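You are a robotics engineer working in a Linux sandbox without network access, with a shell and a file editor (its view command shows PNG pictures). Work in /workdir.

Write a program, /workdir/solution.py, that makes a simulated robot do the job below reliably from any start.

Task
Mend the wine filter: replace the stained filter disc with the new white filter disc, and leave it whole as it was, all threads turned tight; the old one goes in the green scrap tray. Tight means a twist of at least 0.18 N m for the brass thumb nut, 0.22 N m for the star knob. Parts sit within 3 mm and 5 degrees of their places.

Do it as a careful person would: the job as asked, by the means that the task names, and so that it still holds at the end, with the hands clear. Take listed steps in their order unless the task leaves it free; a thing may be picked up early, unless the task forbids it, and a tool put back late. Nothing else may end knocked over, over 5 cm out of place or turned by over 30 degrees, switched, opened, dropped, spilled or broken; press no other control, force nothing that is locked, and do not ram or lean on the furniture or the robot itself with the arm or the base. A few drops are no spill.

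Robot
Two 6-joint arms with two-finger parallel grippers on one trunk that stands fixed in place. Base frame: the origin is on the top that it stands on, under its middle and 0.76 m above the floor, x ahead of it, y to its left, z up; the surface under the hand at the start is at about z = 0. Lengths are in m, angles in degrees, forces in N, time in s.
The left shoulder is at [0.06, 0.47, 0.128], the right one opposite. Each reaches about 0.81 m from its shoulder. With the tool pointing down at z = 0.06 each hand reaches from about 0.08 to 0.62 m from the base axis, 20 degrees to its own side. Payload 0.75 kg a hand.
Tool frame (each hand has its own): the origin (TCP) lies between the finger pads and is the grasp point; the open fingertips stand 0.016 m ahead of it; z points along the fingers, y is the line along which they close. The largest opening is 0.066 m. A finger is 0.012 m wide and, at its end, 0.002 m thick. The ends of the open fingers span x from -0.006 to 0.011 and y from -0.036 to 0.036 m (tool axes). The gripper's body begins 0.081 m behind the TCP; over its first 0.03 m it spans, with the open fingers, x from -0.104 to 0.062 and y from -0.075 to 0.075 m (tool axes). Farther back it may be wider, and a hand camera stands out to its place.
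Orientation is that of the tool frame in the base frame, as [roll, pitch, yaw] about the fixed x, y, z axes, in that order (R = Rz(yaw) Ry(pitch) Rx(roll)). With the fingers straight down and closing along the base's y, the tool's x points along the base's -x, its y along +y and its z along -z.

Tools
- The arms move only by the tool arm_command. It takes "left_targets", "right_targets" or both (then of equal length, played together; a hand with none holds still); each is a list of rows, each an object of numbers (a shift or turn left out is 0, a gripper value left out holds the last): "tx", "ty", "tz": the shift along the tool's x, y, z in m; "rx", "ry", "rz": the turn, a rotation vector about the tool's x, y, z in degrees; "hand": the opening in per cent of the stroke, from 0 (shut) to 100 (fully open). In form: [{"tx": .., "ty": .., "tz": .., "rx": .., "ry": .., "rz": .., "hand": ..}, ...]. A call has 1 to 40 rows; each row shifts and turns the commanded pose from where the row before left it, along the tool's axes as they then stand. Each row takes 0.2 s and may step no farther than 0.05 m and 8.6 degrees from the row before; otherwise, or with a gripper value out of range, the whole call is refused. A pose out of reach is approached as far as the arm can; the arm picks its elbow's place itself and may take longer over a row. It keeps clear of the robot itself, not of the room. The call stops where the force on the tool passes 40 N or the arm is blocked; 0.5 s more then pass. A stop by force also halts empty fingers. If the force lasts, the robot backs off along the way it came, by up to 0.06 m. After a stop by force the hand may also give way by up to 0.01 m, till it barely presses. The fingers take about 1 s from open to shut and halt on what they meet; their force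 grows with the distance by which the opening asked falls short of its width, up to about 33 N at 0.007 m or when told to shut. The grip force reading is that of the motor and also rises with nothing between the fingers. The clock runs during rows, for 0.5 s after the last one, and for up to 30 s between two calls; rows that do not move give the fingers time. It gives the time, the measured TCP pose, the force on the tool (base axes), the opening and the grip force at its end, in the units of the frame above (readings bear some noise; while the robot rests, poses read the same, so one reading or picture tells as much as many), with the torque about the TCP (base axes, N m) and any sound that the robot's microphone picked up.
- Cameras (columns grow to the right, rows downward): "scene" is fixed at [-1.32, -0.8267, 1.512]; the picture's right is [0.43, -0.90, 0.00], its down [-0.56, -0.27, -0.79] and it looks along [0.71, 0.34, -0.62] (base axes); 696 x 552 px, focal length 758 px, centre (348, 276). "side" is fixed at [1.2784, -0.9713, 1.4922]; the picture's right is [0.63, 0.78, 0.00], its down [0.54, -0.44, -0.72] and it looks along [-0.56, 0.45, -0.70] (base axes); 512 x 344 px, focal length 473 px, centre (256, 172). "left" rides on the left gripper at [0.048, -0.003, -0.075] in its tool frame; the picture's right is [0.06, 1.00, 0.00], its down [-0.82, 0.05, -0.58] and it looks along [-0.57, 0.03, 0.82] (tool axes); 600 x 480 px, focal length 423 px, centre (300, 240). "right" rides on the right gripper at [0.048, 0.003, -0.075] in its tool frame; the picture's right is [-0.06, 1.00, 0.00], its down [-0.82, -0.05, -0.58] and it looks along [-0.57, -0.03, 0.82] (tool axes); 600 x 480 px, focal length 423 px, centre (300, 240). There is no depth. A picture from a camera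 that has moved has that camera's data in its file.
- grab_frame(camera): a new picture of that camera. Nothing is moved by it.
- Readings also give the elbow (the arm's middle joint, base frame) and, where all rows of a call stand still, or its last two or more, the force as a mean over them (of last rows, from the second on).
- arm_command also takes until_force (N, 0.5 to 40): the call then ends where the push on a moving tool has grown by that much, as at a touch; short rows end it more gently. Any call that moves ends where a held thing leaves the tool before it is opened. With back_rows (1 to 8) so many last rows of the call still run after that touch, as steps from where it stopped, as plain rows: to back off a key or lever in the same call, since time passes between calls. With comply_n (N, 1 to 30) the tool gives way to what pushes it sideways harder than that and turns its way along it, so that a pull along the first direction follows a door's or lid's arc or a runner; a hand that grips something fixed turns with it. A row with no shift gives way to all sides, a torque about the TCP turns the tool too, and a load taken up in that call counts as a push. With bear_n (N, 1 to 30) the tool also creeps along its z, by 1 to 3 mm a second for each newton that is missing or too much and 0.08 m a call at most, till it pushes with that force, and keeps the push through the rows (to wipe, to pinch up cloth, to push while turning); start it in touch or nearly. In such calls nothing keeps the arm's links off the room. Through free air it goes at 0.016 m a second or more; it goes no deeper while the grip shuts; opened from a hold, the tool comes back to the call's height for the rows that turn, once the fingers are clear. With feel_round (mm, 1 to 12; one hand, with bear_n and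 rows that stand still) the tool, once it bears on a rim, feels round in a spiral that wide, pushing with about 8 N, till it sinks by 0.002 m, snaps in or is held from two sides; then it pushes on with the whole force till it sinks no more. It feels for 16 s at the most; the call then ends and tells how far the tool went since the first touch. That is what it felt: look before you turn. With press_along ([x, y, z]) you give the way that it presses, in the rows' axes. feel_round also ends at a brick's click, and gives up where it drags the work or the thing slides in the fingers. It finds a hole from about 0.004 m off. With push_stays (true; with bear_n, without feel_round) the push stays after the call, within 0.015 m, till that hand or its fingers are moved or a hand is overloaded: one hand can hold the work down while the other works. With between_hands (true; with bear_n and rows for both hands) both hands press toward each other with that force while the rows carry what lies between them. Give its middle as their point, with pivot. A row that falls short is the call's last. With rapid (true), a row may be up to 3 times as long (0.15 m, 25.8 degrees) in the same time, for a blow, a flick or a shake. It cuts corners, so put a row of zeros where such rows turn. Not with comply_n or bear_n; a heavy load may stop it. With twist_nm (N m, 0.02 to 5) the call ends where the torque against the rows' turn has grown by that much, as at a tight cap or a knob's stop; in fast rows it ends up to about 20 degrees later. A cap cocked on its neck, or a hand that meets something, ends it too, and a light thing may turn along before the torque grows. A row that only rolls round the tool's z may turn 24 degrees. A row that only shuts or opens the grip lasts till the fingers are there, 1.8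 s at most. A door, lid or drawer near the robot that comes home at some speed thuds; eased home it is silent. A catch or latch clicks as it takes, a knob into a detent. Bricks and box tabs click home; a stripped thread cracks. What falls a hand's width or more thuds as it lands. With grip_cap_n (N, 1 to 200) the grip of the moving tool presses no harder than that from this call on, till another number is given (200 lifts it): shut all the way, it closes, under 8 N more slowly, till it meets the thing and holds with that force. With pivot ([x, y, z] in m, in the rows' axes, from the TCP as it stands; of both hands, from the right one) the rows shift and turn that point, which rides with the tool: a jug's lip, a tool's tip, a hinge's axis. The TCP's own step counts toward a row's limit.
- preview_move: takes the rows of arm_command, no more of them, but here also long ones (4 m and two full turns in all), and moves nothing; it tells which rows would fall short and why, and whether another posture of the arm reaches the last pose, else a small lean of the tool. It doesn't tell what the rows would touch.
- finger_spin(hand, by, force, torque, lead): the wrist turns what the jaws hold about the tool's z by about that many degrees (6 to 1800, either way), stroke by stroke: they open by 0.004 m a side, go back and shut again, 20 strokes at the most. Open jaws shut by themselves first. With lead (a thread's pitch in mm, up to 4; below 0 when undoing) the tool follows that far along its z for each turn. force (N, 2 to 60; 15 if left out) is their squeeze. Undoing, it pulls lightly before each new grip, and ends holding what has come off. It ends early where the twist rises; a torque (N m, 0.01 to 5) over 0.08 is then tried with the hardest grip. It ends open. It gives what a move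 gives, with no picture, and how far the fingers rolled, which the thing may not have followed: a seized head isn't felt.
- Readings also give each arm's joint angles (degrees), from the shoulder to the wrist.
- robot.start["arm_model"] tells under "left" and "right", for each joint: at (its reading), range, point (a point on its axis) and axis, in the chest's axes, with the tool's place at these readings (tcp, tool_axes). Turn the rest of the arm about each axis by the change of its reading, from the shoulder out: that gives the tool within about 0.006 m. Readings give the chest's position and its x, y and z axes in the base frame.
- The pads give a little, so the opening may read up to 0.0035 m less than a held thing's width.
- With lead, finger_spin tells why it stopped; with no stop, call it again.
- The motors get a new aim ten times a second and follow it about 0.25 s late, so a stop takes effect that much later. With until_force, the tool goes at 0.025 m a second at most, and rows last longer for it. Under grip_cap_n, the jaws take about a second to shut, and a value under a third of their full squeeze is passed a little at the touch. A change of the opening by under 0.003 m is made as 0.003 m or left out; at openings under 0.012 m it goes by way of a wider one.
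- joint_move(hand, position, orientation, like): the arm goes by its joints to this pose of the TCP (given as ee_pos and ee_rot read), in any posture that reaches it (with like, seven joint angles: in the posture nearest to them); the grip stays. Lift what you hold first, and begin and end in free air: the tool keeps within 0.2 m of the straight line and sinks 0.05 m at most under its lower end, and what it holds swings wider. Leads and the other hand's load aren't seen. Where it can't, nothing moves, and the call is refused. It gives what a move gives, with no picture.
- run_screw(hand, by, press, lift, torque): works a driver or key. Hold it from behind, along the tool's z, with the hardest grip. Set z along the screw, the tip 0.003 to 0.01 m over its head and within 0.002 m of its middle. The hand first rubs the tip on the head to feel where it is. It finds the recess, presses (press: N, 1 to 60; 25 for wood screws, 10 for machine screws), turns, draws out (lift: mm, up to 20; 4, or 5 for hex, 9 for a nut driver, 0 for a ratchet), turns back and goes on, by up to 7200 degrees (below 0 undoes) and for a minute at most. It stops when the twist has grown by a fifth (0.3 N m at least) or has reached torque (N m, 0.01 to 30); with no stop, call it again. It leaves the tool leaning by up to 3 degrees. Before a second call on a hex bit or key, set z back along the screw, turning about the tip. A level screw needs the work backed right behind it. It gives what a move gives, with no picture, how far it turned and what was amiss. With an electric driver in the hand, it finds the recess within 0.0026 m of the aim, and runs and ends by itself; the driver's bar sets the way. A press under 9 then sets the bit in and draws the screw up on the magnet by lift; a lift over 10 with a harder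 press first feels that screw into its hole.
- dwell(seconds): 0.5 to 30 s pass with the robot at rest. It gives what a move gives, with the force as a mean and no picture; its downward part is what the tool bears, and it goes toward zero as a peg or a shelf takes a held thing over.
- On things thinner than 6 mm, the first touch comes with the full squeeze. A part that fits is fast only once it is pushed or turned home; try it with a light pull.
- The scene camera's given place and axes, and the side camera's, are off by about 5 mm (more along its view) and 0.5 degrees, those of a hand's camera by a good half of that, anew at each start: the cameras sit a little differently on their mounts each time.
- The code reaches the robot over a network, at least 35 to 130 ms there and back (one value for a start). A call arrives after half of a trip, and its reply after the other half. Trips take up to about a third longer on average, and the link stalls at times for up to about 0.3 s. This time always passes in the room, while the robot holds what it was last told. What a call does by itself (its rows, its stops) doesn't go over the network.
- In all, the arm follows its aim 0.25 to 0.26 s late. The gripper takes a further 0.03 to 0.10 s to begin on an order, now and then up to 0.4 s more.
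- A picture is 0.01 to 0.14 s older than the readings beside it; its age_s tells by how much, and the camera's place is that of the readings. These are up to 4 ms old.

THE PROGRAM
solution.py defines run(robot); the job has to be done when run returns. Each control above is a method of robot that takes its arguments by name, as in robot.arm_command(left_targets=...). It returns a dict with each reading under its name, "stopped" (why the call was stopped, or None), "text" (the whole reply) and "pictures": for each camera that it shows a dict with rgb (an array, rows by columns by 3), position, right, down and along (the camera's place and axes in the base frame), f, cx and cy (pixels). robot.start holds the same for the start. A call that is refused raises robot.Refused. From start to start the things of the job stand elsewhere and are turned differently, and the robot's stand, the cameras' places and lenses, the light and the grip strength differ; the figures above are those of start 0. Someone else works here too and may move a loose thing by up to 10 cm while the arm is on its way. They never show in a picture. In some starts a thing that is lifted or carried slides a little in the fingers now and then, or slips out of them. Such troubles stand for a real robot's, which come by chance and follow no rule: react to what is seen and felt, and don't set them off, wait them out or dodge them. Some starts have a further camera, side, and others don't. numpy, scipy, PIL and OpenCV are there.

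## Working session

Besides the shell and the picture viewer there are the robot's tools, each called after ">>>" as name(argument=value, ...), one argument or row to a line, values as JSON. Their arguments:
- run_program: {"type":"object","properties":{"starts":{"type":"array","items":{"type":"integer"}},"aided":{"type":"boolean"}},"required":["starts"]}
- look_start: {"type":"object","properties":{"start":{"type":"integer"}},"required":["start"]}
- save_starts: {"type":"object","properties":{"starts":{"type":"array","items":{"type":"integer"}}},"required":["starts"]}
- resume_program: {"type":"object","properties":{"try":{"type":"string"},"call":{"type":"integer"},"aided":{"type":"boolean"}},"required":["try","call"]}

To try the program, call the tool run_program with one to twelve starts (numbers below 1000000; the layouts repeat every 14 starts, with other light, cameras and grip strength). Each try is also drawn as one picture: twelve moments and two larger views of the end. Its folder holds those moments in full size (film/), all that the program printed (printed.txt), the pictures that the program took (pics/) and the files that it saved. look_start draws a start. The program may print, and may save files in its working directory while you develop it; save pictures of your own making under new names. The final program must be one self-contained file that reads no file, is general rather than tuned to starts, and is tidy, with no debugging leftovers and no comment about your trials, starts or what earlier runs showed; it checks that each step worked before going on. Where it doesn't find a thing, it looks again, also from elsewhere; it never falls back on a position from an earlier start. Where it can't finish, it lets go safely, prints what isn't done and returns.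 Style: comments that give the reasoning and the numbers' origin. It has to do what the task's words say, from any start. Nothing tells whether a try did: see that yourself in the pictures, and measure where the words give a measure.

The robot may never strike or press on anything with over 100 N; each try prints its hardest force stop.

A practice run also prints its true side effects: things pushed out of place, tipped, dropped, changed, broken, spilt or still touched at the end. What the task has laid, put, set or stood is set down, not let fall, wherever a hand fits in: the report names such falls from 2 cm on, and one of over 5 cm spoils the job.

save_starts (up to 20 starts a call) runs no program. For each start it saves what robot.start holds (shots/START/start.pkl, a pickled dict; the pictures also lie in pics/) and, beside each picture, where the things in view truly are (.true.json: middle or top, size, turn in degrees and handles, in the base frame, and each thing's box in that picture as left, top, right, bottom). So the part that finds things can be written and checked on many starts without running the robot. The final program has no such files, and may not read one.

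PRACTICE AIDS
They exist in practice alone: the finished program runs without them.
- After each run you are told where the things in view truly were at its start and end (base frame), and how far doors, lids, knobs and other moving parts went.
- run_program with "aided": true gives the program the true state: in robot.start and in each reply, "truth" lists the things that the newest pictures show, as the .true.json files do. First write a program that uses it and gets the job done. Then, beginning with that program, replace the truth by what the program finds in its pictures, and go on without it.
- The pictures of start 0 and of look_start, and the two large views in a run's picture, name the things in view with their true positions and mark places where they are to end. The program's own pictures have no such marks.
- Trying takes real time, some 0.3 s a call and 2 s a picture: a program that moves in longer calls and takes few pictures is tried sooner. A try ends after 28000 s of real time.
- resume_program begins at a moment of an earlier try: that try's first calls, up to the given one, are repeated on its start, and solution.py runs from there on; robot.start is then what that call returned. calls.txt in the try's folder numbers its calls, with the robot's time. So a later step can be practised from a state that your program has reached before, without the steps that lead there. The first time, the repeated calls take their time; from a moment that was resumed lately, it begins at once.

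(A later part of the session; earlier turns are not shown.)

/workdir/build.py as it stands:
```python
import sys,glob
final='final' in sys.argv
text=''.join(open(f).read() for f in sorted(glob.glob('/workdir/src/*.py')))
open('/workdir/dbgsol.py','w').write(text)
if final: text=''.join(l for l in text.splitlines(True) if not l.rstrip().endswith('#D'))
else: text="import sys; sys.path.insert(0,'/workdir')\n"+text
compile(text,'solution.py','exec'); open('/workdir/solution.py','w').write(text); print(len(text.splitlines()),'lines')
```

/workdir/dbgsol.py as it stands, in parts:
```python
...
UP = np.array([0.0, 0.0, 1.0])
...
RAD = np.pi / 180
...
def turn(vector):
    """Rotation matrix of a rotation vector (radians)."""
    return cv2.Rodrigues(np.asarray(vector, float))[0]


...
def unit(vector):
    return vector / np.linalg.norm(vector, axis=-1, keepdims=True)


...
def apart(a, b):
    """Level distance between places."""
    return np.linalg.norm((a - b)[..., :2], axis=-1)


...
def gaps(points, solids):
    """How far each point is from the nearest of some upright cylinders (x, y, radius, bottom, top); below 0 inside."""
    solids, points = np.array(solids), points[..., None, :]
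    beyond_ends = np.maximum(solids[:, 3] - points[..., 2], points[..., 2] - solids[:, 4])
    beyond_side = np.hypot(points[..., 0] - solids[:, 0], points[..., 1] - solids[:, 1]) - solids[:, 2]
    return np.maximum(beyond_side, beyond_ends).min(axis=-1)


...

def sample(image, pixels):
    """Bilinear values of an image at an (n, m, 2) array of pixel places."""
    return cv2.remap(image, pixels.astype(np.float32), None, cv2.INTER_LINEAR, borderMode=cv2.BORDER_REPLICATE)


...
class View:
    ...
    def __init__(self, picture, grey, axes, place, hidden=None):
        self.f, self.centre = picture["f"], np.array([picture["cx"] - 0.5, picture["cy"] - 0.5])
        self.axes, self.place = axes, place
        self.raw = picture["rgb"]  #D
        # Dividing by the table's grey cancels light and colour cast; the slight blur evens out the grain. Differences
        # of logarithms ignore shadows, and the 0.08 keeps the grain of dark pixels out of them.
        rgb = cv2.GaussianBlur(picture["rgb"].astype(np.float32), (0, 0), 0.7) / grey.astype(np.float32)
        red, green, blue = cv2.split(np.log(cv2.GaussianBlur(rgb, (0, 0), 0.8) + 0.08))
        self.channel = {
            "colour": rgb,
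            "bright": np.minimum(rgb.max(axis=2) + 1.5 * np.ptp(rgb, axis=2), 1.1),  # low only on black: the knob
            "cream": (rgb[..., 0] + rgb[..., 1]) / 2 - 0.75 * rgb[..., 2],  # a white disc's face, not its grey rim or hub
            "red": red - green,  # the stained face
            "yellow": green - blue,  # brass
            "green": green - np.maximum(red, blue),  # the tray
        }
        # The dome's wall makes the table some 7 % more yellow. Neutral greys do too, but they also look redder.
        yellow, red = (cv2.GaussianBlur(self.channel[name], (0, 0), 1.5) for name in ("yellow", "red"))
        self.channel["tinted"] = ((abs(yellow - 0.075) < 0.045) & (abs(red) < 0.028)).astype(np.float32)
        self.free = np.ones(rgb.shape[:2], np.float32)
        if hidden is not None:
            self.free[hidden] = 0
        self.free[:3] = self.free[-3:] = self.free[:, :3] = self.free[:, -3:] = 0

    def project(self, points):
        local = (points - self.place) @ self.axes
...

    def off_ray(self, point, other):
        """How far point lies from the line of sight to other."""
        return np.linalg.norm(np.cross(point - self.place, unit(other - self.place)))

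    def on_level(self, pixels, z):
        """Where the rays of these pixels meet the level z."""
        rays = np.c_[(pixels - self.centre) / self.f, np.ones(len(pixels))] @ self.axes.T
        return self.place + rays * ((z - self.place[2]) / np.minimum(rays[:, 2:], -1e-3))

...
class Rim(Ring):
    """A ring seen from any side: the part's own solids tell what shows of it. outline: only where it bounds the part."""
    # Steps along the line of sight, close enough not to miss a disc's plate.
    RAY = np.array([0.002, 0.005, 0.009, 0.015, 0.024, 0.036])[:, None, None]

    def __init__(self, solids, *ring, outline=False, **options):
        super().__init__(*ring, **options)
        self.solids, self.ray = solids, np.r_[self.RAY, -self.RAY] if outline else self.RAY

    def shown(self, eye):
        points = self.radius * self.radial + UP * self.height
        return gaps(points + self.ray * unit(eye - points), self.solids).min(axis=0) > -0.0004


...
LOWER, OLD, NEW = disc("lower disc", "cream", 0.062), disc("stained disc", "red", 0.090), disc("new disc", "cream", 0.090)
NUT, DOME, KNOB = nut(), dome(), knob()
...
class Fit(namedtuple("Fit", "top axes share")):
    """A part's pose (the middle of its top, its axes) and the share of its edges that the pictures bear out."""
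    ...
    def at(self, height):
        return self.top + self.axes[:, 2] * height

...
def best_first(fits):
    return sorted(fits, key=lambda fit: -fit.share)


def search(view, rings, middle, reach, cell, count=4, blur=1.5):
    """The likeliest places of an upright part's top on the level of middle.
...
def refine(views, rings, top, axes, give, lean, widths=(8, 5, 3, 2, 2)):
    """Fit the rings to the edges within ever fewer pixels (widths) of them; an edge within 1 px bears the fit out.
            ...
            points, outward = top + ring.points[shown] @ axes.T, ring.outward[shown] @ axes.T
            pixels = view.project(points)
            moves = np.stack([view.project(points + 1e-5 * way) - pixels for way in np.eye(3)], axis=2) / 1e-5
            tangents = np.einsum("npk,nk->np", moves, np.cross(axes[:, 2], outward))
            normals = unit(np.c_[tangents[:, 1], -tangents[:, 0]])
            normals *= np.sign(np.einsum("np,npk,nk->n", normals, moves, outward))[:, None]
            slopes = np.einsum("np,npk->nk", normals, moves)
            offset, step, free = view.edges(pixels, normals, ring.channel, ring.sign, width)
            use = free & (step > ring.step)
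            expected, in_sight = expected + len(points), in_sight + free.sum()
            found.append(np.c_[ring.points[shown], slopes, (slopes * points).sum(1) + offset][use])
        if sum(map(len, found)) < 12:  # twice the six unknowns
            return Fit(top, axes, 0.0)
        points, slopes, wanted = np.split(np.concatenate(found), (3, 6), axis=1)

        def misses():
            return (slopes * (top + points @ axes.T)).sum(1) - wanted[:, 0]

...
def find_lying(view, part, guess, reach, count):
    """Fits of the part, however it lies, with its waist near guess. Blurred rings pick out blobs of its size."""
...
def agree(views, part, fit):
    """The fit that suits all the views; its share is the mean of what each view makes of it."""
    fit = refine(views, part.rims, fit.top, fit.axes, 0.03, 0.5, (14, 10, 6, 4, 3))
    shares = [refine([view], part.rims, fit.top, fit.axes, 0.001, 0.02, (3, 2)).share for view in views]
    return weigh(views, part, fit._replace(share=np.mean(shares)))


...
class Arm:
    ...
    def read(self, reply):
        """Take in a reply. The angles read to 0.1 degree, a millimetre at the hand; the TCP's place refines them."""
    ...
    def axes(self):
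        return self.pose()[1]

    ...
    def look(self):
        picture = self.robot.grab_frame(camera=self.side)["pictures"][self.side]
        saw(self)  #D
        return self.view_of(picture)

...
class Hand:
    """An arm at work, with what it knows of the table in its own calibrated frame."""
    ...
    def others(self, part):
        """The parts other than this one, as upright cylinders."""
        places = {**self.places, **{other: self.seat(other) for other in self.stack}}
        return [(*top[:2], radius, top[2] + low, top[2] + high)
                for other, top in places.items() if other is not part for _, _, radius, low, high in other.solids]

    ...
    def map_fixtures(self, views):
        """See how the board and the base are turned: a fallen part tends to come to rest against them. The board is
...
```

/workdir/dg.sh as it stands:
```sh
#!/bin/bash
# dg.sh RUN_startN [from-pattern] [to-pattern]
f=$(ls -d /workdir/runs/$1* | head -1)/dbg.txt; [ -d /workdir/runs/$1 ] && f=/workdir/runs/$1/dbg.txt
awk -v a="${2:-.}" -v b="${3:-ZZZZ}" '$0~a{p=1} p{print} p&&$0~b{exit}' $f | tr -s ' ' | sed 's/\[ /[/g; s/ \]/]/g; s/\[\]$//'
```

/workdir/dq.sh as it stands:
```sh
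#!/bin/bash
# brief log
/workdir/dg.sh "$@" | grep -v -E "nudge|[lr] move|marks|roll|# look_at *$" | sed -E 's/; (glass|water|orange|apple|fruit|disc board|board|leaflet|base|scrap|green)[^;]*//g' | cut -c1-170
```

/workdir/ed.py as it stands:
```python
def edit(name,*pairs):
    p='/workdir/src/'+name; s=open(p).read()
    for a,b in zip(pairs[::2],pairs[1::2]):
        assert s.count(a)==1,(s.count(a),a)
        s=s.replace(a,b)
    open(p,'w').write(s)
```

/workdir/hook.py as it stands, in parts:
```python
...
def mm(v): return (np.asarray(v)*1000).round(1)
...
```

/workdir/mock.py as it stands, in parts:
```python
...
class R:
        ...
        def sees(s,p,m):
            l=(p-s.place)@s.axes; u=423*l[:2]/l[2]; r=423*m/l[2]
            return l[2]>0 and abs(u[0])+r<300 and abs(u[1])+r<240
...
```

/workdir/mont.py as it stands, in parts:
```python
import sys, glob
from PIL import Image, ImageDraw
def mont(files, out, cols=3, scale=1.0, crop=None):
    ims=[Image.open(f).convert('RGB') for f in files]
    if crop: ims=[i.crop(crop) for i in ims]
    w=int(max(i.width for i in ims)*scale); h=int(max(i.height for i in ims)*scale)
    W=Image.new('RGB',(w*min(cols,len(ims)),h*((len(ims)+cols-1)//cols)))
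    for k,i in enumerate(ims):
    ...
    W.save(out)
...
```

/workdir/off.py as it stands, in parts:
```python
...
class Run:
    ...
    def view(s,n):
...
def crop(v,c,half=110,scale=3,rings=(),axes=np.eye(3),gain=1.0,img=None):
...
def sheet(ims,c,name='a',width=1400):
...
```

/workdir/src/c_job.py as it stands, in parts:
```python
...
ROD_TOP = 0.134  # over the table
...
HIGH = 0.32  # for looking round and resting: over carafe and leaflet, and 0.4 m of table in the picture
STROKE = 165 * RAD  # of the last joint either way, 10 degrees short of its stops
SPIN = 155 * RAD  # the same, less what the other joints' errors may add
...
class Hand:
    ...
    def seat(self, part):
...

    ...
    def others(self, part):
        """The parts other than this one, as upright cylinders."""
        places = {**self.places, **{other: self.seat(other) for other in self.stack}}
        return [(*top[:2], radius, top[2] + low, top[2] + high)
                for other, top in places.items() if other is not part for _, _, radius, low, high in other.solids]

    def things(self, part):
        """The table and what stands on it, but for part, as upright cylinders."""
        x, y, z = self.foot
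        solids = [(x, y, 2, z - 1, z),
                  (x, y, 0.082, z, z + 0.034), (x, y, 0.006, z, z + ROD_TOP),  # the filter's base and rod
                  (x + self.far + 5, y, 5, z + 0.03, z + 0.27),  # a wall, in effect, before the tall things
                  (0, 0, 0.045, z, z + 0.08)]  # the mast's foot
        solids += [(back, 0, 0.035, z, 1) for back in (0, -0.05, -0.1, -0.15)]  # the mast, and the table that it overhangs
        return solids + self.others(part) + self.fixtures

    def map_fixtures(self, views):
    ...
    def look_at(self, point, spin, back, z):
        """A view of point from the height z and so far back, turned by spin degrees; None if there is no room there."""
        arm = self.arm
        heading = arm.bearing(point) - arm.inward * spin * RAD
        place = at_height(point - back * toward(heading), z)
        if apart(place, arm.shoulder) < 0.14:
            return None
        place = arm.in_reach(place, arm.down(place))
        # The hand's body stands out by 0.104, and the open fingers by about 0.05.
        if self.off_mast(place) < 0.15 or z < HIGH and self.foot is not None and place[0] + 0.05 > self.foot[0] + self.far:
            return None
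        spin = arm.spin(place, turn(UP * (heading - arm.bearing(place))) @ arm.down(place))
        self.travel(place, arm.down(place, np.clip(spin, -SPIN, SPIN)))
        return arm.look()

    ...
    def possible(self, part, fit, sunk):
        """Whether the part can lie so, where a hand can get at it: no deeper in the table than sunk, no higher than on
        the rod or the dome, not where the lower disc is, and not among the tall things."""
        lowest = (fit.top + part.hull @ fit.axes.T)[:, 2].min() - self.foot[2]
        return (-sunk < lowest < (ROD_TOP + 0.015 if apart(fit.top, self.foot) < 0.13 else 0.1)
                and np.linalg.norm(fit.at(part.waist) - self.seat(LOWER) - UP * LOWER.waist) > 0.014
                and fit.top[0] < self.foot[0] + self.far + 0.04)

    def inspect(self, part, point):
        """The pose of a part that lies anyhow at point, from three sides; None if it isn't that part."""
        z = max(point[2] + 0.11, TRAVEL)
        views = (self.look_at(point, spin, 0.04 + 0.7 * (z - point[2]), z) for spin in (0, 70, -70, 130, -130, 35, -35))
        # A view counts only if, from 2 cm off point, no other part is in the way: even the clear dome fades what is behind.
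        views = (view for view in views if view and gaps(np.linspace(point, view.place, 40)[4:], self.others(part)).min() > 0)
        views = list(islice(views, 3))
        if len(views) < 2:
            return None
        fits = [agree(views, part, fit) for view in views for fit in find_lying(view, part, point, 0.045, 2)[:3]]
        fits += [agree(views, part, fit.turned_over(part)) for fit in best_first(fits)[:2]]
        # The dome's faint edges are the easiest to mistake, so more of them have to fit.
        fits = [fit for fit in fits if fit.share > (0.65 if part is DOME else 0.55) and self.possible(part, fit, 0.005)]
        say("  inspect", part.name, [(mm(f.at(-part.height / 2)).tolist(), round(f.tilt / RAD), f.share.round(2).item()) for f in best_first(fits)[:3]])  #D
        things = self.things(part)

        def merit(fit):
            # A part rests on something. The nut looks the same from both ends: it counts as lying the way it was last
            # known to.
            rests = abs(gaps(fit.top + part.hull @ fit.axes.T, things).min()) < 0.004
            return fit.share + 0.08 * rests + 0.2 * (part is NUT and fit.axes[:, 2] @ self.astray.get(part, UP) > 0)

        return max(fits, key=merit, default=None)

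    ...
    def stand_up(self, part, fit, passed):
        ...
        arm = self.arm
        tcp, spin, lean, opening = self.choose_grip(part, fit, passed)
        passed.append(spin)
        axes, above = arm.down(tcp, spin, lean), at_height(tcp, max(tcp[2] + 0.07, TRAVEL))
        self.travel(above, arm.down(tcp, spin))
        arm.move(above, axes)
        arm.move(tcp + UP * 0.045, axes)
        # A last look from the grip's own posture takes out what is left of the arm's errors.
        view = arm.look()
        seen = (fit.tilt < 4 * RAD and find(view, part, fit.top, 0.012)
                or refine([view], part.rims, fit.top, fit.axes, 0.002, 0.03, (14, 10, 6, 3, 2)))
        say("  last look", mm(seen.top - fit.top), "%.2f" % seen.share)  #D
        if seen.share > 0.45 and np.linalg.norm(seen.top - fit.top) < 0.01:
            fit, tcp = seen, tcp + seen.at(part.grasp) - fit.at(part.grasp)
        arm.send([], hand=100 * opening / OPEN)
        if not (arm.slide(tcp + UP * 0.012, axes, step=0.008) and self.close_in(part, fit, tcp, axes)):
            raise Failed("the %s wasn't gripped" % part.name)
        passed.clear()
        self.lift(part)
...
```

View /workdir/v/a.png

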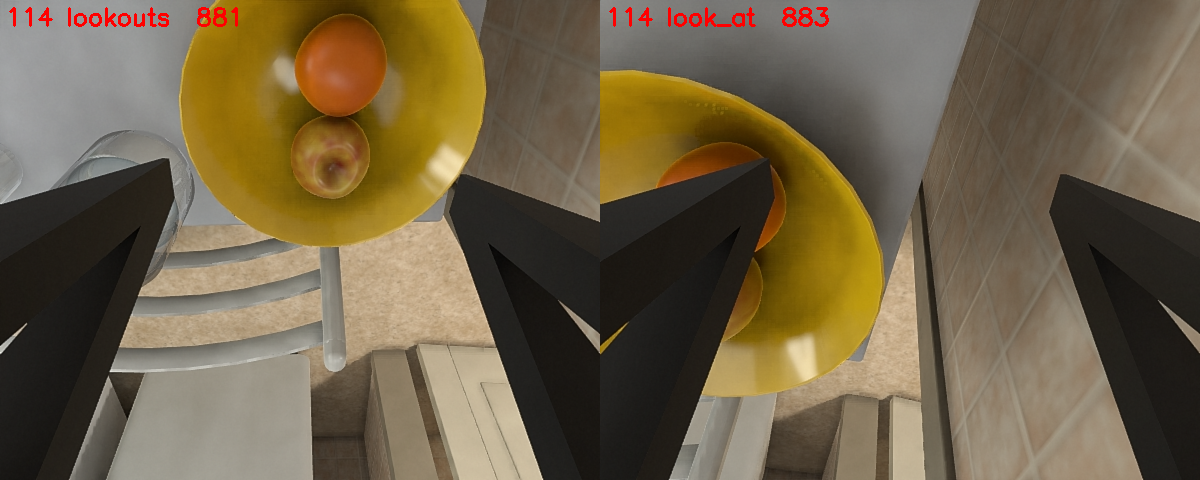

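```bash
cd /workdir && python3 t_occ.py 50:114 | awk '{print}' | cut -c1-150 | grep -E "\[2[4-9][0-9]\.[0-9], 1[0-4]|OK" | head -24; python3 - <<'E'
from off import *
R=Run(50,114)
v=R.view(883); print('table edge',v.on_level(np.array([[318,190.],[265,355],[375,10]]),0.0).round(3), 'floor/wall', v.on_level(np.array([[325,200.],[350,450]]),-0.76).round(3))
E
python3 mont.py v/a.png 2 1 runs/050_start114/film/00_0s.png start0/pics/000_scene.png start0/pics/000_side.png
```

```text
114  nut [347] [(0.74, 0.69, [0.59, 0.72, 0.76], [76.8, 37.4, 14.6], 89, -1)] true [73.0, 36.0, 15.0] OK
114  nut [400] [(0.78, 0.68, [0.78, 0.79, 0.48], [408.3, 285.2, 15.5], 90, 0)] true [405.0, 284.0, 15.0] OK
114  nut [445] [(0.79, 0.71, [0.81, 0.76, 0.56], [414.9, 277.0, 17.1], 92, 1)] true [412.0, 276.0, 15.0] OK
114  nut [515] [(0.76, 0.69, [0.72, 0.81, 0.56], [274.9, 174.4, 32.6], 167, 22)] true [272.0, 173.0, 32.0] OK
114  nut [640] [(0.72, 0.72, [0.73, 0.72, 0.7], [308.8, 117.9, 8.7], 4, 0)] true [306.0, 116.0, 8.0] OK
114  nut [714] [(0.53, 0.5, [0.44, 0.47, 0.59], [255.1, 124.9, 19.2], 142, 4)] true [253.0, 125.0, 15.0] 
114  nut [726] [(0.51, 0.48, [0.43, 0.46, 0.56], [255.3, 124.7, 18.2], 68, 1)] true [253.0, 125.0, 15.0] 
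114  nut [735] [(0.33, 0.22, [0.14, 0.53, 0.0], [214.8, 115.3, 151.9], 102, 135)] true [253.0, 125.0, 15.0] 
114  nut [746] [(0.51, 0.48, [0.47, 0.43, 0.56], [255.1, 124.6, 18.8], 142, 3)] true [253.0, 125.0, 15.0] 
114  nut [754] [(0.28, 0.19, [0.08, 0.0, 0.48], [206.0, 207.4, 82.5], 48, 66)] true [253.0, 125.0, 15.0] 
114  nut [766] [(0.21, 0.14, [0.0, 0.0, 0.42], [312.9, 180.0, 118.6], 67, 102)] true [253.0, 125.0, 15.0] 
114  nut [782] [(0.29, 0.19, [0.57, 0.0, 0.0], [282.8, -261.0, 47.3], 143, 32)] true [253.0, 125.0, 15.0] 
114  nut [791] [(0.29, 0.19, [0.58, 0.0, 0.0], [322.6, -252.8, 48.6], 39, 33)] true [253.0, 125.0, 15.0] 
114  nut [803] [(0.52, 0.49, [0.44, 0.48, 0.56], [254.5, 125.1, 18.2], 70, 1)] true [253.0, 125.0, 15.0] 
114  nut [816] [(0.28, 0.18, [0.55, 0.0, 0.0], [138.2, 260.5, 133.5], 83, 117)] true [253.0, 125.0, 15.0] 
114  nut [829] [(0.34, 0.22, [0.16, 0.0, 0.52], [206.0, 210.6, 91.8], 128, 75)] true [253.0, 125.0, 15.0] 
114  nut [838] [(0.31, 0.21, [0.17, 0.0, 0.46], [266.0, 158.4, 49.2], 104, 33)] true [253.0, 125.0, 15.0] 
114  nut [850] [(0.36, 0.24, [0.48, 0.0, 0.25], [562.3, 427.8, 15.5], 114, -2)] true [253.0, 125.0, 15.0] 
114  nut [862] [(0.31, 0.21, [0.0, 0.12, 0.49], [319.0, 329.7, 162.0], 38, 147)] true [253.0, 125.0, 15.0] 
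114  nut [871] [(0.36, 0.29, [0.42, 0.3, 0.15], [334.0, 274.6, 19.5], 54, 3)] true [253.0, 125.0, 15.0] 
114  nut [883] [(0.22, 0.11, [0.45, 0.0, 0.0, 0.0], [576.9, 573.1, 16.1], 96, 0)] true [253.0, 125.0, 15.0] 
114  nut [904] [(0.6, 0.54, [0.5, 0.4, 0.71], [255.7, 127.8, 14.7], 155, 1)] true [253.0, 125.0, 15.0] 
114  nut [916] [(0.49, 0.44, [0.35, 0.43, 0.56], [255.7, 125.1, 18.1], 112, 1)] true [253.0, 125.0, 15.0] 
114  nut [929] [(0.53, 0.51, [0.49, 0.48, 0.57], [255.0, 124.8, 19.5], 39, 4)] true [253.0, 125.0, 15.0] 
table edge [[0.489 0.586 0.   ]
 [0.668 0.587 0.   ]
 [0.373 0.585 0.   ]] floor/wall [[ 0.885  0.752 -0.76 ]
 [ 2.059  1.226 -0.76 ]]
```

View /workdir/v/a.png

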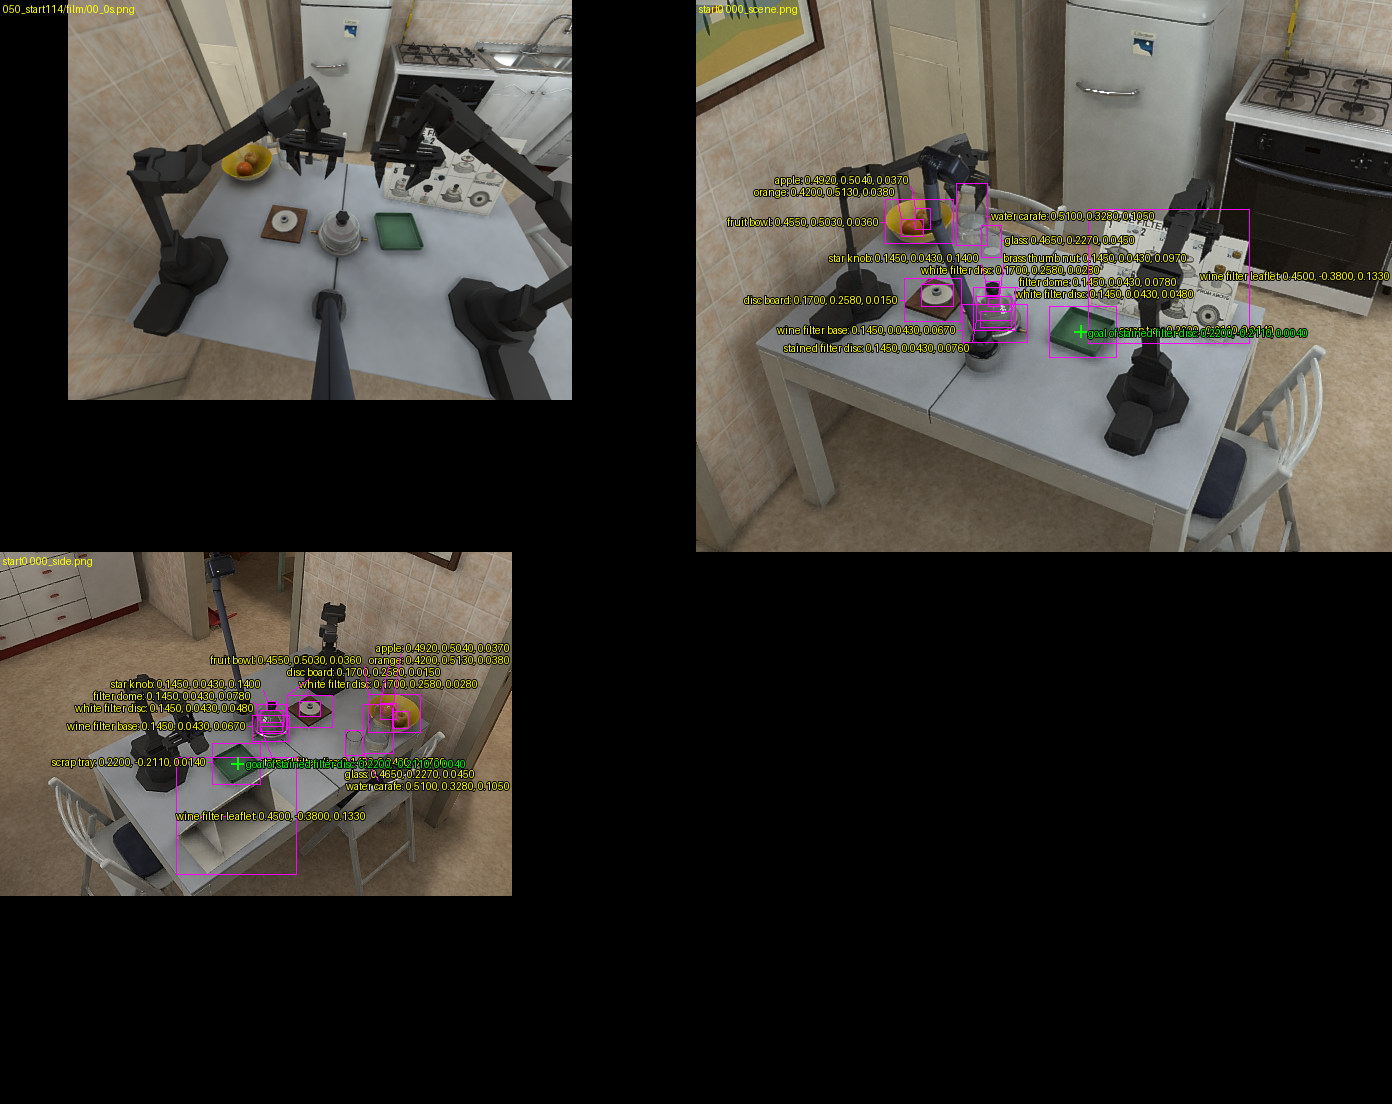

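```bash
cd /workdir && ./dq.sh 050_start114 | grep -E "nut \(25|nut \(24" | head -3; python3 - <<'E'
from off import *
R=Run(50,114)
ns=[v[2] for v in R.views if 713<v[2]<724]+[v[2] for v in R.views if 903<v[2]<912]
print(ns)
c=np.array([.255,.125,.016]); ims=[]
vs=[R.view(n) for n in ns]
for v in vs[:6]: ims.append(crop(v,c,50,4,gain=1.4))
for v in vs[:6]: ims.append(crop(v,c,50,4,img=np.repeat(v.channel['yellow'][...,None]*250,3,2)))
sheet(ims,6,width=1800)
E
```

```text
9 12 # lookouts white (245, -7, 48) t0 y-90.0; white (270, 208, 28) t0 y-90.0; dome (245, -7, 78) t0 y-90.0; nut (245, -7, 97) t0 y-90.0; knob (245, -7, 140) t0 y-90.0; s
209 296 # seize thumb nut nut (245, -7, 99) t0 y-131.0
223 318 # seize thumb nut nut (245, -7, 101) t0 y-160.0
[714, 717, 720, 723, 904, 907, 910]
```

View /workdir/v/a.png

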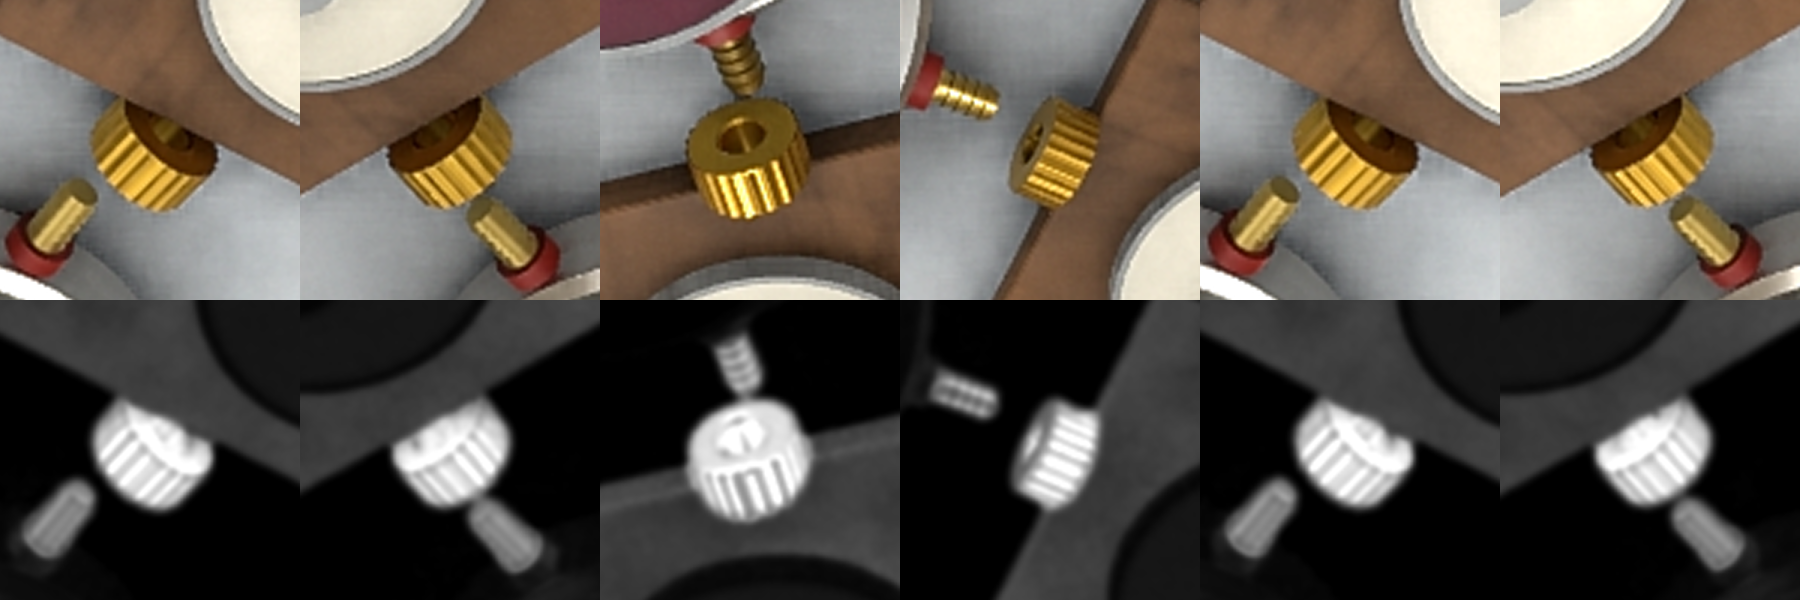

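```bash
cd /workdir && ./dq.sh 050_start114 | grep -E "heading|cal |find star knob" | sed -n '7,12p'; python3 - <<'E'
from ed import edit
edit('a_vision.py','''        self.free[:3] = self.free[-3:] = self.free[:, :3] = self.free[:, -3:] = 0
''','''        self.free[:3] = self.free[-3:] = self.free[:, :3] = self.free[:, -3:] = 0
        self.things = []  # cylinders that may hide what is looked for
''','''    def off_ray(self, point, other):''','''    def sees(self, points):
        """Which points none of the things hides."""
        return not self.things or gaps(points + RAY * unit(self.place - points), self.things).min(axis=0) > 0

    def off_ray(self, point, other):''','''    """A ring seen from any side: the part's own solids tell what shows of it. outline: only where it bounds the part."""
    # Steps along the line of sight, close enough not to miss a disc's plate.
    RAY = np.array([0.002, 0.005, 0.009, 0.015, 0.024, 0.036])[:, None, None]
''','''    """A ring seen from any side: the part's own solids tell what shows of it. outline: only where it bounds the part."""
''','np.r_[self.RAY, -self.RAY] if outline else self.RAY','np.r_[RAY, -RAY] if outline else RAY','''def sample(image, pixels):''','''# Steps along a line of sight, close enough not to miss a disc's plate.
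RAY = np.array([0.002, 0.005, 0.009, 0.015, 0.024, 0.036])[:, None, None]


def sample(image, pixels):''','''            use = free & (step > ring.step)
''','''            free &= view.sees(points)
            use = free & (step > ring.step)
''')
E
python3 build.py; cat > t_occ2.py <<'E'
from off import *
import dbgsol as S, time
R=Run(50,114)
class RR: start=R.log[0][2]
h=Hand(RR,'left',.29); h.foot=np.array([.2484,-.005,0]); h.board=np.array([.2725,.2095,0]); h.stack=[LOWER,OLD]
S.find_heading=lambda v,m,r,y,arms: np.pi/4 if arms==4 else np.pi/2
h.map_fixtures([])
pt=np.array([.256,.125,.01])
for ns in ([714,717,720],[723,726,729],[904,907,910],[916,919,922]):
  ns=[min([v[2] for v in R.views],key=lambda k:abs(k-n)) for n in ns]
  for occ in (0,1):
    views=[R.view(n) for n in ns]; t=time.time()
    for v in views: v.things=h.fixtures+h.others(NUT) if occ else []
    fits=best_first([agree(views,NUT,f) for v in views for f in find_lying(v,NUT,pt,0.045,2)[:3]])
    print(ns,occ,[(mm(f.at(-.0075)).tolist(),round(f.tilt/RAD),f.axes[:,2].round(2).tolist(),round(f.share,2).item()) for f in fits[:2]],round(time.time()-t,1))
    ax=turn([np.pi/2,0,0]); f=agree(views,NUT,Fit(np.array([.2555,.126,.0155])+ax[:,2]*.0075,ax,1)); print('    from truth',mm(f.at(-.0075)),f.axes[:,2].round(2),round(f.share,2),[refine([v],NUT.rims,f.top,f.axes,0.001,0.02,(3,2)).share.round(2).item() for v in views])
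E
python3 t_occ2.py
```

```text
30 42 cal [273.1 209.9 42.6] 0.6 [0.2 0.2 -1. -0.7 -0.1 -1.1]
33 48 find star knob [247.5 -5.3 153.4] d [-25.6 -5.3 -0.3] share 0.83 [-0. -0.]
35 50 find star knob [247.7 -4.8 153.5] d [0.2 0.5 0.2] share 0.82 [0. -0.]
35 50 heading 4 44.9 498
35 50 heading 2 89.8 29
38 54 find star knob [247.9 -5.3 153.1] d [0.1 -0.5 -0.5] share 0.92 [0. 0.]
1581 lines
[714, 717, 720] 0 [([255.1, 124.8, 19.2], 142, [0.05, 0.61, -0.79], 0.5), ([255.1, 124.8, 19.3], 142, [0.02, 0.62, -0.79], 0.49)] 1.0
    from truth [255.3 125.1  18.2] [-0.01 -0.93  0.37] 0.45 [0.47, 0.4, 0.48]
[714, 717, 720] 1 [([255.9, 126.8, 14.7], 82, [-0.12, 0.98, 0.14], 0.67), ([256.1, 127.1, 16.2], 26, [0.34, -0.29, 0.9], 0.57)] 1.2
    from truth [255.9 127.4  15.9] [-0.06 -1.   -0.04] 0.67 [0.59, 0.57, 0.86]
[723, 726, 729] 0 [([255.8, 126.9, 16.1], 92, [-0.09, -1.0, -0.03], 0.63), ([255.7, 127.0, 16.2], 88, [0.07, 1.0, 0.04], 0.61)] 1.1
    from truth [255.3 124.4  16.9] [-0.05 -0.96  0.28] 0.42 [0.56, 0.39, 0.31]
[723, 726, 729] 1 [([255.9, 127.2, 15.6], 87, [0.09, 0.99, 0.05], 0.73), ([255.9, 127.2, 15.7], 87, [0.09, 0.99, 0.05], 0.73)] 1.1
    from truth [255.9 127.2  15.6] [-0.08 -0.99 -0.06] 0.73 [0.86, 0.66, 0.68]
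[904, 907, 910] 0 [([255.5, 124.8, 17.9], 69, [-0.06, -0.93, 0.36], 0.48), ([255.5, 124.7, 17.8], 68, [-0.05, -0.93, 0.37], 0.47)] 1.1
    from truth [255.5 125.   18. ] [-0.05 -0.93  0.36] 0.46 [0.42, 0.42, 0.55]
[904, 907, 910] 1 [([255.9, 127.2, 15.7], 92, [-0.08, -1.0, -0.03], 0.7), ([255.9, 127.3, 15.7], 88, [0.08, 1.0, 0.04], 0.7)] 1.2
    from truth [255.9 127.2  15.7] [-0.08 -1.   -0.02] 0.71 [0.64, 0.63, 0.86]
[916, 919, 922] 0 [([255.1, 124.4, 19.2], 39, [-0.03, -0.62, 0.78], 0.52), ([255.1, 124.4, 19.2], 141, [0.03, 0.62, -0.78], 0.51)] 1.0
    from truth [255.6 125.   18. ] [-0.03 -0.92  0.38] 0.45 [0.36, 0.44, 0.54]
[916, 919, 922] 1 [([256.0, 127.0, 16.0], 91, [-0.08, -1.0, -0.02], 0.69), ([256.0, 127.0, 16.0], 89, [0.08, 1.0, 0.02], 0.67)] 1.1
    from truth [256.  127.   16.1] [-0.08 -1.   -0.01] 0.66 [0.52, 0.58, 0.89]
```

```bash
cd /workdir && python3 - <<'E'
from ed import edit
edit('c_job.py','''        """The parts other than this one, as upright cylinders."""
        places = {**self.places, **{other: self.seat(other) for other in self.stack}}
        return [(*top[:2], radius, top[2] + low, top[2] + high)
                for other, top in places.items() if other is not part for _, _, radius, low, high in other.solids]

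    def things(self, part):
        """The table and what stands on it, but for part, as upright cylinders."""
        x, y, z = self.foot
        solids = [(x, y, 2, z - 1, z),
                  (x, y, 0.082, z, z + 0.034), (x, y, 0.006, z, z + ROD_TOP),  # the filter's base and rod
                  (x + self.far + 5, y, 5, z + 0.03, z + 0.27),  # a wall, in effect, before the tall things
                  (0, 0, 0.045, z, z + 0.08)]  # the mast's foot
        solids += [(back, 0, 0.035, z, 1) for back in (0, -0.05, -0.1, -0.15)]  # the mast, and the table that it overhangs
        return solids + self.others(part) + self.fixtures
''','''        """The filter's base and rod, the fixtures, and the parts other than this one, as upright cylinders."""
        x, y, z = self.foot
        solids = [(x, y, 0.082, z, z + 0.034), (x, y, 0.006, z, z + ROD_TOP)] + self.fixtures
        for other, top in {**self.places, **{other: self.seat(other) for other in self.stack}}.items():
            if other is not part:
                solids += [(*top[:2], radius, top[2] + low, top[2] + high) for _, _, radius, low, high in other.solids]
        return solids

    def things(self, part):
        """The table and all else that the hand keeps off, as upright cylinders."""
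        x, y, z = self.foot
        solids = [(x, y, 2, z - 1, z),
                  (x + self.far + 5, y, 5, z + 0.03, z + 0.27),  # a wall, in effect, before the tall things
                  (x, SIDE + 0.104 + 5, 5, z, 1),  # the room's wall
                  (0, 0, 0.045, z, z + 0.08)]  # the mast's foot
        solids += [(back, 0, 0.035, z, 1) for back in (0, -0.05, -0.1, -0.15)]  # the mast, and the table that it overhangs
        return solids + self.others(part)
''','''        # A view counts only if, from 2 cm off point, no other part is in the way: even the clear dome fades what is behind.
        views = (view for view in views if view and gaps(np.linspace(point, view.place, 40)[4:], self.others(part)).min() > 0)
        views = list(islice(views, 3))
        if len(views) < 2:
            return None
''','''        # A view counts only if nothing is in the way from 3 cm off point on: even the clear dome fades what is behind it.
        views = (view for view in views if view and gaps(np.linspace(point, view.place, 40)[6:], self.others(part)).min() > 0)
        views = list(islice(views, 3))
        if len(views) < 2:
            return None
        for view in views:
            view.things = self.others(part)
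''','''        view = arm.look()
        seen = (fit.tilt''','''        view = arm.look()
        view.things = self.others(part)
        seen = (fit.tilt''','''STROKE = 165''','''SIDE = 0.5  # the TCP's limit to either side: the table ends about 0.1 farther out, on the left at a wall
STROKE = 165''','''        if apart(place, arm.shoulder) < 0.14:
''','''        if apart(place, arm.shoulder) < 0.14 or abs(place[1]) > SIDE:
''','''                and fit.top[0] < self.foot[0] + self.far + 0.04)''','''                and fit.top[0] < self.foot[0] + self.far + 0.04 and abs(fit.top[1]) < SIDE + 0.04)''')
E
python3 build.py; cat > t_insp.py <<'E'
# replay all recorded inspections through the present inspect(); compare with what was found then, and the truth
from off import *
import dbgsol as S, re, multiprocessing as mp, os
PARTS={p.name:p for p in (NUT,KNOB,DOME,NEW,OLD)}
vec=lambda s:np.array(s.split(),float)/1000
def cases(run,start):
    R=Run(run,start); pt=None; foot=board=None; places={}; stack=[LOWER,OLD,NUT,DOME,KNOB]; heads=[]
    for l in open(R.dir+'/dbg.txt').read().split('\n'):
        if m:=re.match(r'\d+ \d+ cal \[(.*?)\]',l):
            if foot is None: board=vec(m.group(1))-[0,0,.042]
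        if (m:=re.match(r'\d+ \d+\s+find star knob \[(.*?)\]',l)) and not places and 'share 0.[5-9]' and float(l.split('share')[1].split()[0])>.6: foot=np.r_[vec(m.group(1))[:2],board[2]]
        if m:=re.match(r'\d+ \d+\s+heading \d (\S+)',l): heads.append(float(m.group(1))*RAD)
        if m:=re.match(r'\d+ \d+ PUT (.*?) \[(.*?)\]',l):
            p=PARTS[m.group(1)]; stack=[o for o in stack if o is not p]
            if p is not OLD: places[p]=vec(m.group(2))+UP*p.height
        if m:=re.match(r'\d+ \d+ fitted (.*?) \[',l): stack=stack+[PARTS[m.group(1)]]
        if m:=re.match(r'(\d+) \d+\s+candidate \[(.*?)\]',l): pt=vec(m.group(2)); n0=int(m.group(1))
        if (m:=re.match(r'(\d+) \d+\s+inspect (thumb nut|star knob|dome|new disc)(.*)',l)) and pt is not None:
            vs=[v[2] for v in R.views if n0<v[2]<=int(m.group(1))][-3:]
            yield run,start,m.group(2),pt,vs,m.group(3),foot,board,heads[:2] or [np.pi/4,np.pi/2],{p.name:t for p,t in places.items()},[p.name for p in stack]; pt=None
def job(a):
    run,start,name,pt,vs,txt,foot,board,heads,places,stack=a; R=Run(run,start); part=PARTS[name]; ALL={**PARTS,LOWER.name:LOWER}
    try: views=[R.view(n) for n in vs]
    except Exception as e: return None
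    class RR: start=R.log[0][2]
    h=Hand.__new__(Hand); h.arm=R.arms['left']; h.far=.29; h.foot,h.board=foot,board; h.astray={}; h.places={ALL[k]:t for k,t in places.items()}; h.stack=[ALL[k] for k in stack]
    S.find_heading=lambda v,m,r,y,arms: heads[arms==2]; h.map_fixtures([])
    it=iter(views); h.look_at=lambda *a:next(it,None)
    f=h.inspect(part,pt); used=sum(bool(v.things) for v in views)
    tr=[t for v in views for t in (v.truth or []) if t['name'].endswith(name.split()[-1]) and 'centre' in t]
    old=re.search(r'\(\[(.*?)\], (\d+), ([\d.]+)',txt)
    return '%s %s %s v%d | old %s | new %s | true %s'%(start,name[-4:],vs[:1],used,old and (np.array(eval(old.group(1))).round().astype(int).tolist(),int(old.group(2)),float(old.group(3))),f and (mm(f.at(-part.height/2)).round().astype(int).tolist(),round(f.tilt/RAD),round(float(f.share),2)),tr and (mm(tr[0]['centre']).astype(int).tolist(),tr[0]['tilt']))
if __name__=='__main__':
    jobs=[]
    for d in sorted(sum((glob.glob('runs/%03d_start*'%int(r)) for r in sys.argv[1:]),[])):
        if os.path.exists(d+'/dbg.txt'): jobs+=list(cases(int(d[5:8]),d.split('start')[1]))
    print(len(jobs))
    with mp.Pool(2) as p:
        for r in p.imap(job,jobs):
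            if r: print(r,flush=True)
E
time python3 t_insp.py 50 > insp50.txt; grep -c "old None | new None" insp50.txt; grep -v "old None | new None" insp50.txt | sed 's/, / /g' | cut -c1-140
```

```text
1588 lines
116
192
108  nut [325] v2 | old None | new ([171 204 17] 89 0.7) | true ([169 203 15] 90)
108  nut [335] v2 | old None | new ([171 204 16] 89 0.69) | true ([169 203 15] 90)
108  nut [354] v2 | old None | new ([171 204 16] 89 0.74) | true ([169 203 15] 90)
108  nut [396] v2 | old None | new ([170 204 16] 91 0.73) | true ([169 203 15] 90)
108  nut [419] v2 | old None | new ([171 204 16] 90 0.72) | true ([169 203 15] 90)
108  nut [473] v2 | old None | new ([171 204 16] 90 0.72) | true ([169 203 15] 90)
109  nut [396] v2 | old ([141 96 8] 4 0.65) | new ([140 97 7] 0 0.77) | true ([142 99 8] 180)
109  nut [477] v2 | old None | new ([173 158 17] 85 0.7) | true ([174 160 15] 90)
109  nut [530] v2 | old None | new ([173 158 17] 85 0.73) | true ([174 160 15] 90)
109  nut [542] v2 | old None | new ([173 158 17] 85 0.71) | true ([174 160 15] 90)
109  nut [563] v3 | old None | new ([173 159 18] 17 0.56) | true ([174 160 15] 90)
109  nut [584] v3 | old None | new ([173 159 18] 17 0.59) | true ([174 160 15] 90)
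109  nut [626] v2 | old None | new ([173 156 15] 85 0.71) | true ([174 160 15] 90)
111  nut [334] v3 | old ([179 144 14] 88 0.68) | new ([180 144 13] 87 0.66) | true ([176 143 15] 90)
111  nut [380] v3 | old ([407 283 16] 91 0.66) | new ([407 283 16] 89 0.63) | true ([404 283 15] 90)
111  nut [424] v3 | old ([417 276 17] 92 0.77) | new ([417 276 17] 89 0.75) | true ([414 276 15] 90)
112  nut [327] v3 | old ([58 117 8] 3 0.85) | new ([58 117 8] 3 0.85) | true ([63 117 8] 180)
112  nut [394] v3 | old ([248 121 8] 4 0.87) | new ([248 121 8] 4 0.86) | true ([252 121 8] 180)
112  nut [465] v3 | old ([197 199 22] 6 0.69) | new ([197 199 22] 6 0.69) | true ([200 200 22] 180)
112  nut [532] v3 | old ([175 155 8] 176 0.82) | new ([175 155 8] 3 0.81) | true ([180 155 8] 0)
112  nut [601] v3 | old ([263 128 8] 176 0.82) | new ([263 128 8] 2 0.81) | true ([267 129 8] 0)
112  nut [680] v3 | old ([217 164 8] 6 0.72) | new ([217 164 8] 5 0.78) | true ([221 164 8] 0)
112  nut [750] v3 | old ([195 145 8] 4 0.85) | new ([195 145 8] 5 0.85) | true ([199 146 8] 0)
114  nut [347] v3 | old ([77 37 15] 89 0.7) | new ([77 38 15] 88 0.71) | true ([73 36 15] 90)
114  nut [400] v3 | old ([408 285 16] 90 0.67) | new ([408 285 16] 90 0.68) | true ([405 284 15] 90)
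114  nut [445] v3 | old ([415 277 17] 91 0.72) | new ([415 277 17] 89 0.72) | true ([412 276 15] 90)
114  nut [515] v3 | old ([275 174 33] 167 0.69) | new ([275 174 33] 13 0.69) | true ([272 173 32] 14)
114  nut [640] v3 | old ([309 118 9] 176 0.72) | new ([309 118 9] 4 0.81) | true ([306 116 8] 0)
114  nut [714] v3 | old None | new ([256 127 16] 88 0.69) | true ([253 125 15] 90)
114  nut [726] v3 | old None | new ([256 127 16] 89 0.72) | true ([253 125 15] 90)
114  nut [746] v3 | old None | new ([256 127 16] 89 0.69) | true ([253 125 15] 90)
114  nut [803] v3 | old None | new ([255 128 16] 88 0.71) | true ([253 125 15] 90)
114  nut [904] v3 | old None | new ([256 127 16] 88 0.7) | true ([253 125 15] 90)
114  nut [916] v3 | old None | new ([256 128 15] 31 0.58) | true ([253 125 15] 90)
114  nut [929] v3 | old None | new ([256 127 16] 89 0.68) | true ([253 125 15] 90)
114  nut [1015] v3 | old None | new ([256 127 16] 89 0.7) | true ([253 125 15] 90)
114  nut [1114] v3 | old None | new ([256 127 16] 89 0.67) | true ([253 125 15] 90)
114  nut [1135] v3 | old None | new ([256 127 16] 88 0.72) | true ([253 125 15] 90)
114  nut [1155] v3 | old None | new ([256 127 16] 87 0.71) | true ([253 125 15] 90)
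114  nut [1243] v3 | old None | new ([256 128 16] 87 0.71) | true ([253 125 15] 90)
114  nut [1334] v3 | old None | new ([256 127 16] 31 0.63) | true ([253 125 15] 90)
114  nut [1347] v3 | old None | new ([256 127 16] 88 0.73) | true ([253 125 15] 90)
114  nut [1368] v3 | old None | new ([256 127 16] 88 0.72) | true ([253 125 15] 90)
114  nut [1436] v3 | old None | new ([256 127 16] 89 0.69) | true ([253 125 15] 90)
114  nut [1535] v3 | old None | new ([256 128 15] 28 0.56) | true ([253 125 15] 90)
114  nut [1547] v3 | old None | new ([256 127 16] 27 0.59) | true ([253 125 15] 90)
114  nut [1569] v3 | old None | new ([256 127 16] 88 0.72) | true ([253 125 15] 90)
114  nut [1613] v3 | old ([256 127 16] 25 0.57) | new ([256 127 16] 29 0.61) | true ([253 125 15] 90)
114  nut [1673] v3 | old ([420 282 18] 91 0.7) | new ([420 282 17] 89 0.72) | true ([417 281 15] 90)
114  nut [1748] v2 | old ([158 112 7] 2 0.75) | new ([158 112 7] 1 0.81) | true ([156 111 8] 0)
114  nut [1819] v3 | old ([244 130 16] 42 0.7) | new ([244 132 15] 50 0.57) | true ([239 128 15] 139)
115  nut [315] v2 | old ([162 150 9] 6 0.64) | new ([163 150 10] 6 0.89) | true ([169 154 8] 180)
115  nut [386] v3 | old ([318 114 9] 179 0.72) | new ([318 114 9] 1 0.79) | true ([325 117 8] 180)
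115  nut [494] v3 | old ([379 115 9] 173 0.87) | new ([378 115 9] 5 0.83) | true ([385 119 8] 0)
115  nut [567] v3 | old ([397 251 9] 3 0.82) | new ([397 251 9] 2 0.79) | true ([403 255 8] 0)
116  nut [330] v3 | old ([263 92 10] 178 0.65) | new ([263 92 10] 4 0.72) | true ([267 93 8] 180)
116  nut [360] v3 | old ([263 92 10] 176 0.62) | new ([263 92 10] 5 0.71) | true ([268 94 8] 180)
116  nut [433] v3 | old ([278 92 10] 178 0.69) | new ([278 92 10] 2 0.74) | true ([283 93 8] 0)
116  nut [502] v3 | old ([349 14 10] 3 0.76) | new ([349 14 10] 3 0.79) | true ([355 16 8] 0)
116  nut [570] v2 | old ([134 111 10] 5 0.6) | new ([134 110 10] 2 0.82) | true ([138 111 8] 0)
116  nut [648] v3 | old ([280 123 18] 139 0.76) | new ([280 123 18] 41 0.76) | true ([284 124 16] 40)
116  nut [716] v3 | old ([417 326 9] 178 0.78) | new ([417 326 9] 1 0.76) | true ([421 328 8] 0)
116  nut [784] v3 | old ([324 117 10] 176 0.72) | new ([324 117 9] 1 0.76) | true ([328 119 8] 0)
117  nut [343] v3 | old ([551 118 16] 91 0.67) | new ([551 117 16] 90 0.68) | true ([550 117 15] 90)
117  nut [392] v3 | old ([412 281 16] 91 0.69) | new ([412 281 16] 89 0.69) | true ([409 280 15] 90)
117  nut [442] v3 | old ([423 277 16] 90 0.72) | new ([423 277 16] 89 0.71) | true ([421 276 15] 90)
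117  nut [564] v2 | old ([337 27 9] 4 0.7) | new ([336 27 9] 5 0.85) | true ([335 27 8] 0)
117  nut [643] v3 | old ([302 119 17] 91 0.72) | new ([302 119 17] 90 0.75) | true ([300 118 15] 90)
117  nut [686] v3 | old ([420 291 16] 89 0.75) | new ([420 291 16] 89 0.75) | true ([418 290 15] 90)
118  nut [341] v3 | old ([26 55 16] 90 0.73) | new ([26 55 16] 90 0.72) | true ([31 54 15] 90)
118  nut [365] v3 | old ([25 56 16] 90 0.73) | new ([25 56 16] 90 0.73) | true ([31 54 15] 90)
119  nut [377] v3 | old ([332 92 8] 177 0.82) | new ([332 92 8] 4 0.82) | true ([336 96 8] 180)
119  nut [446] v3 | old ([200 158 22] 4 0.74) | new ([200 158 22] 4 0.74) | true ([204 162 22] 180)
119  nut [554] v3 | old ([256 138 22] 176 0.73) | new ([256 138 22] 4 0.72) | true ([260 142 22] 180)
119  nut [623] v2 | old ([157 136 7] 177 0.77) | new ([158 136 8] 2 0.84) | true ([160 140 8] 0)
119  nut [698] v3 | old ([193 165 22] 5 0.76) | new ([193 165 22] 5 0.76) | true ([196 169 22] 0)
real	2m5.070s
user	3m58.583s
sys	0m4.508s
```

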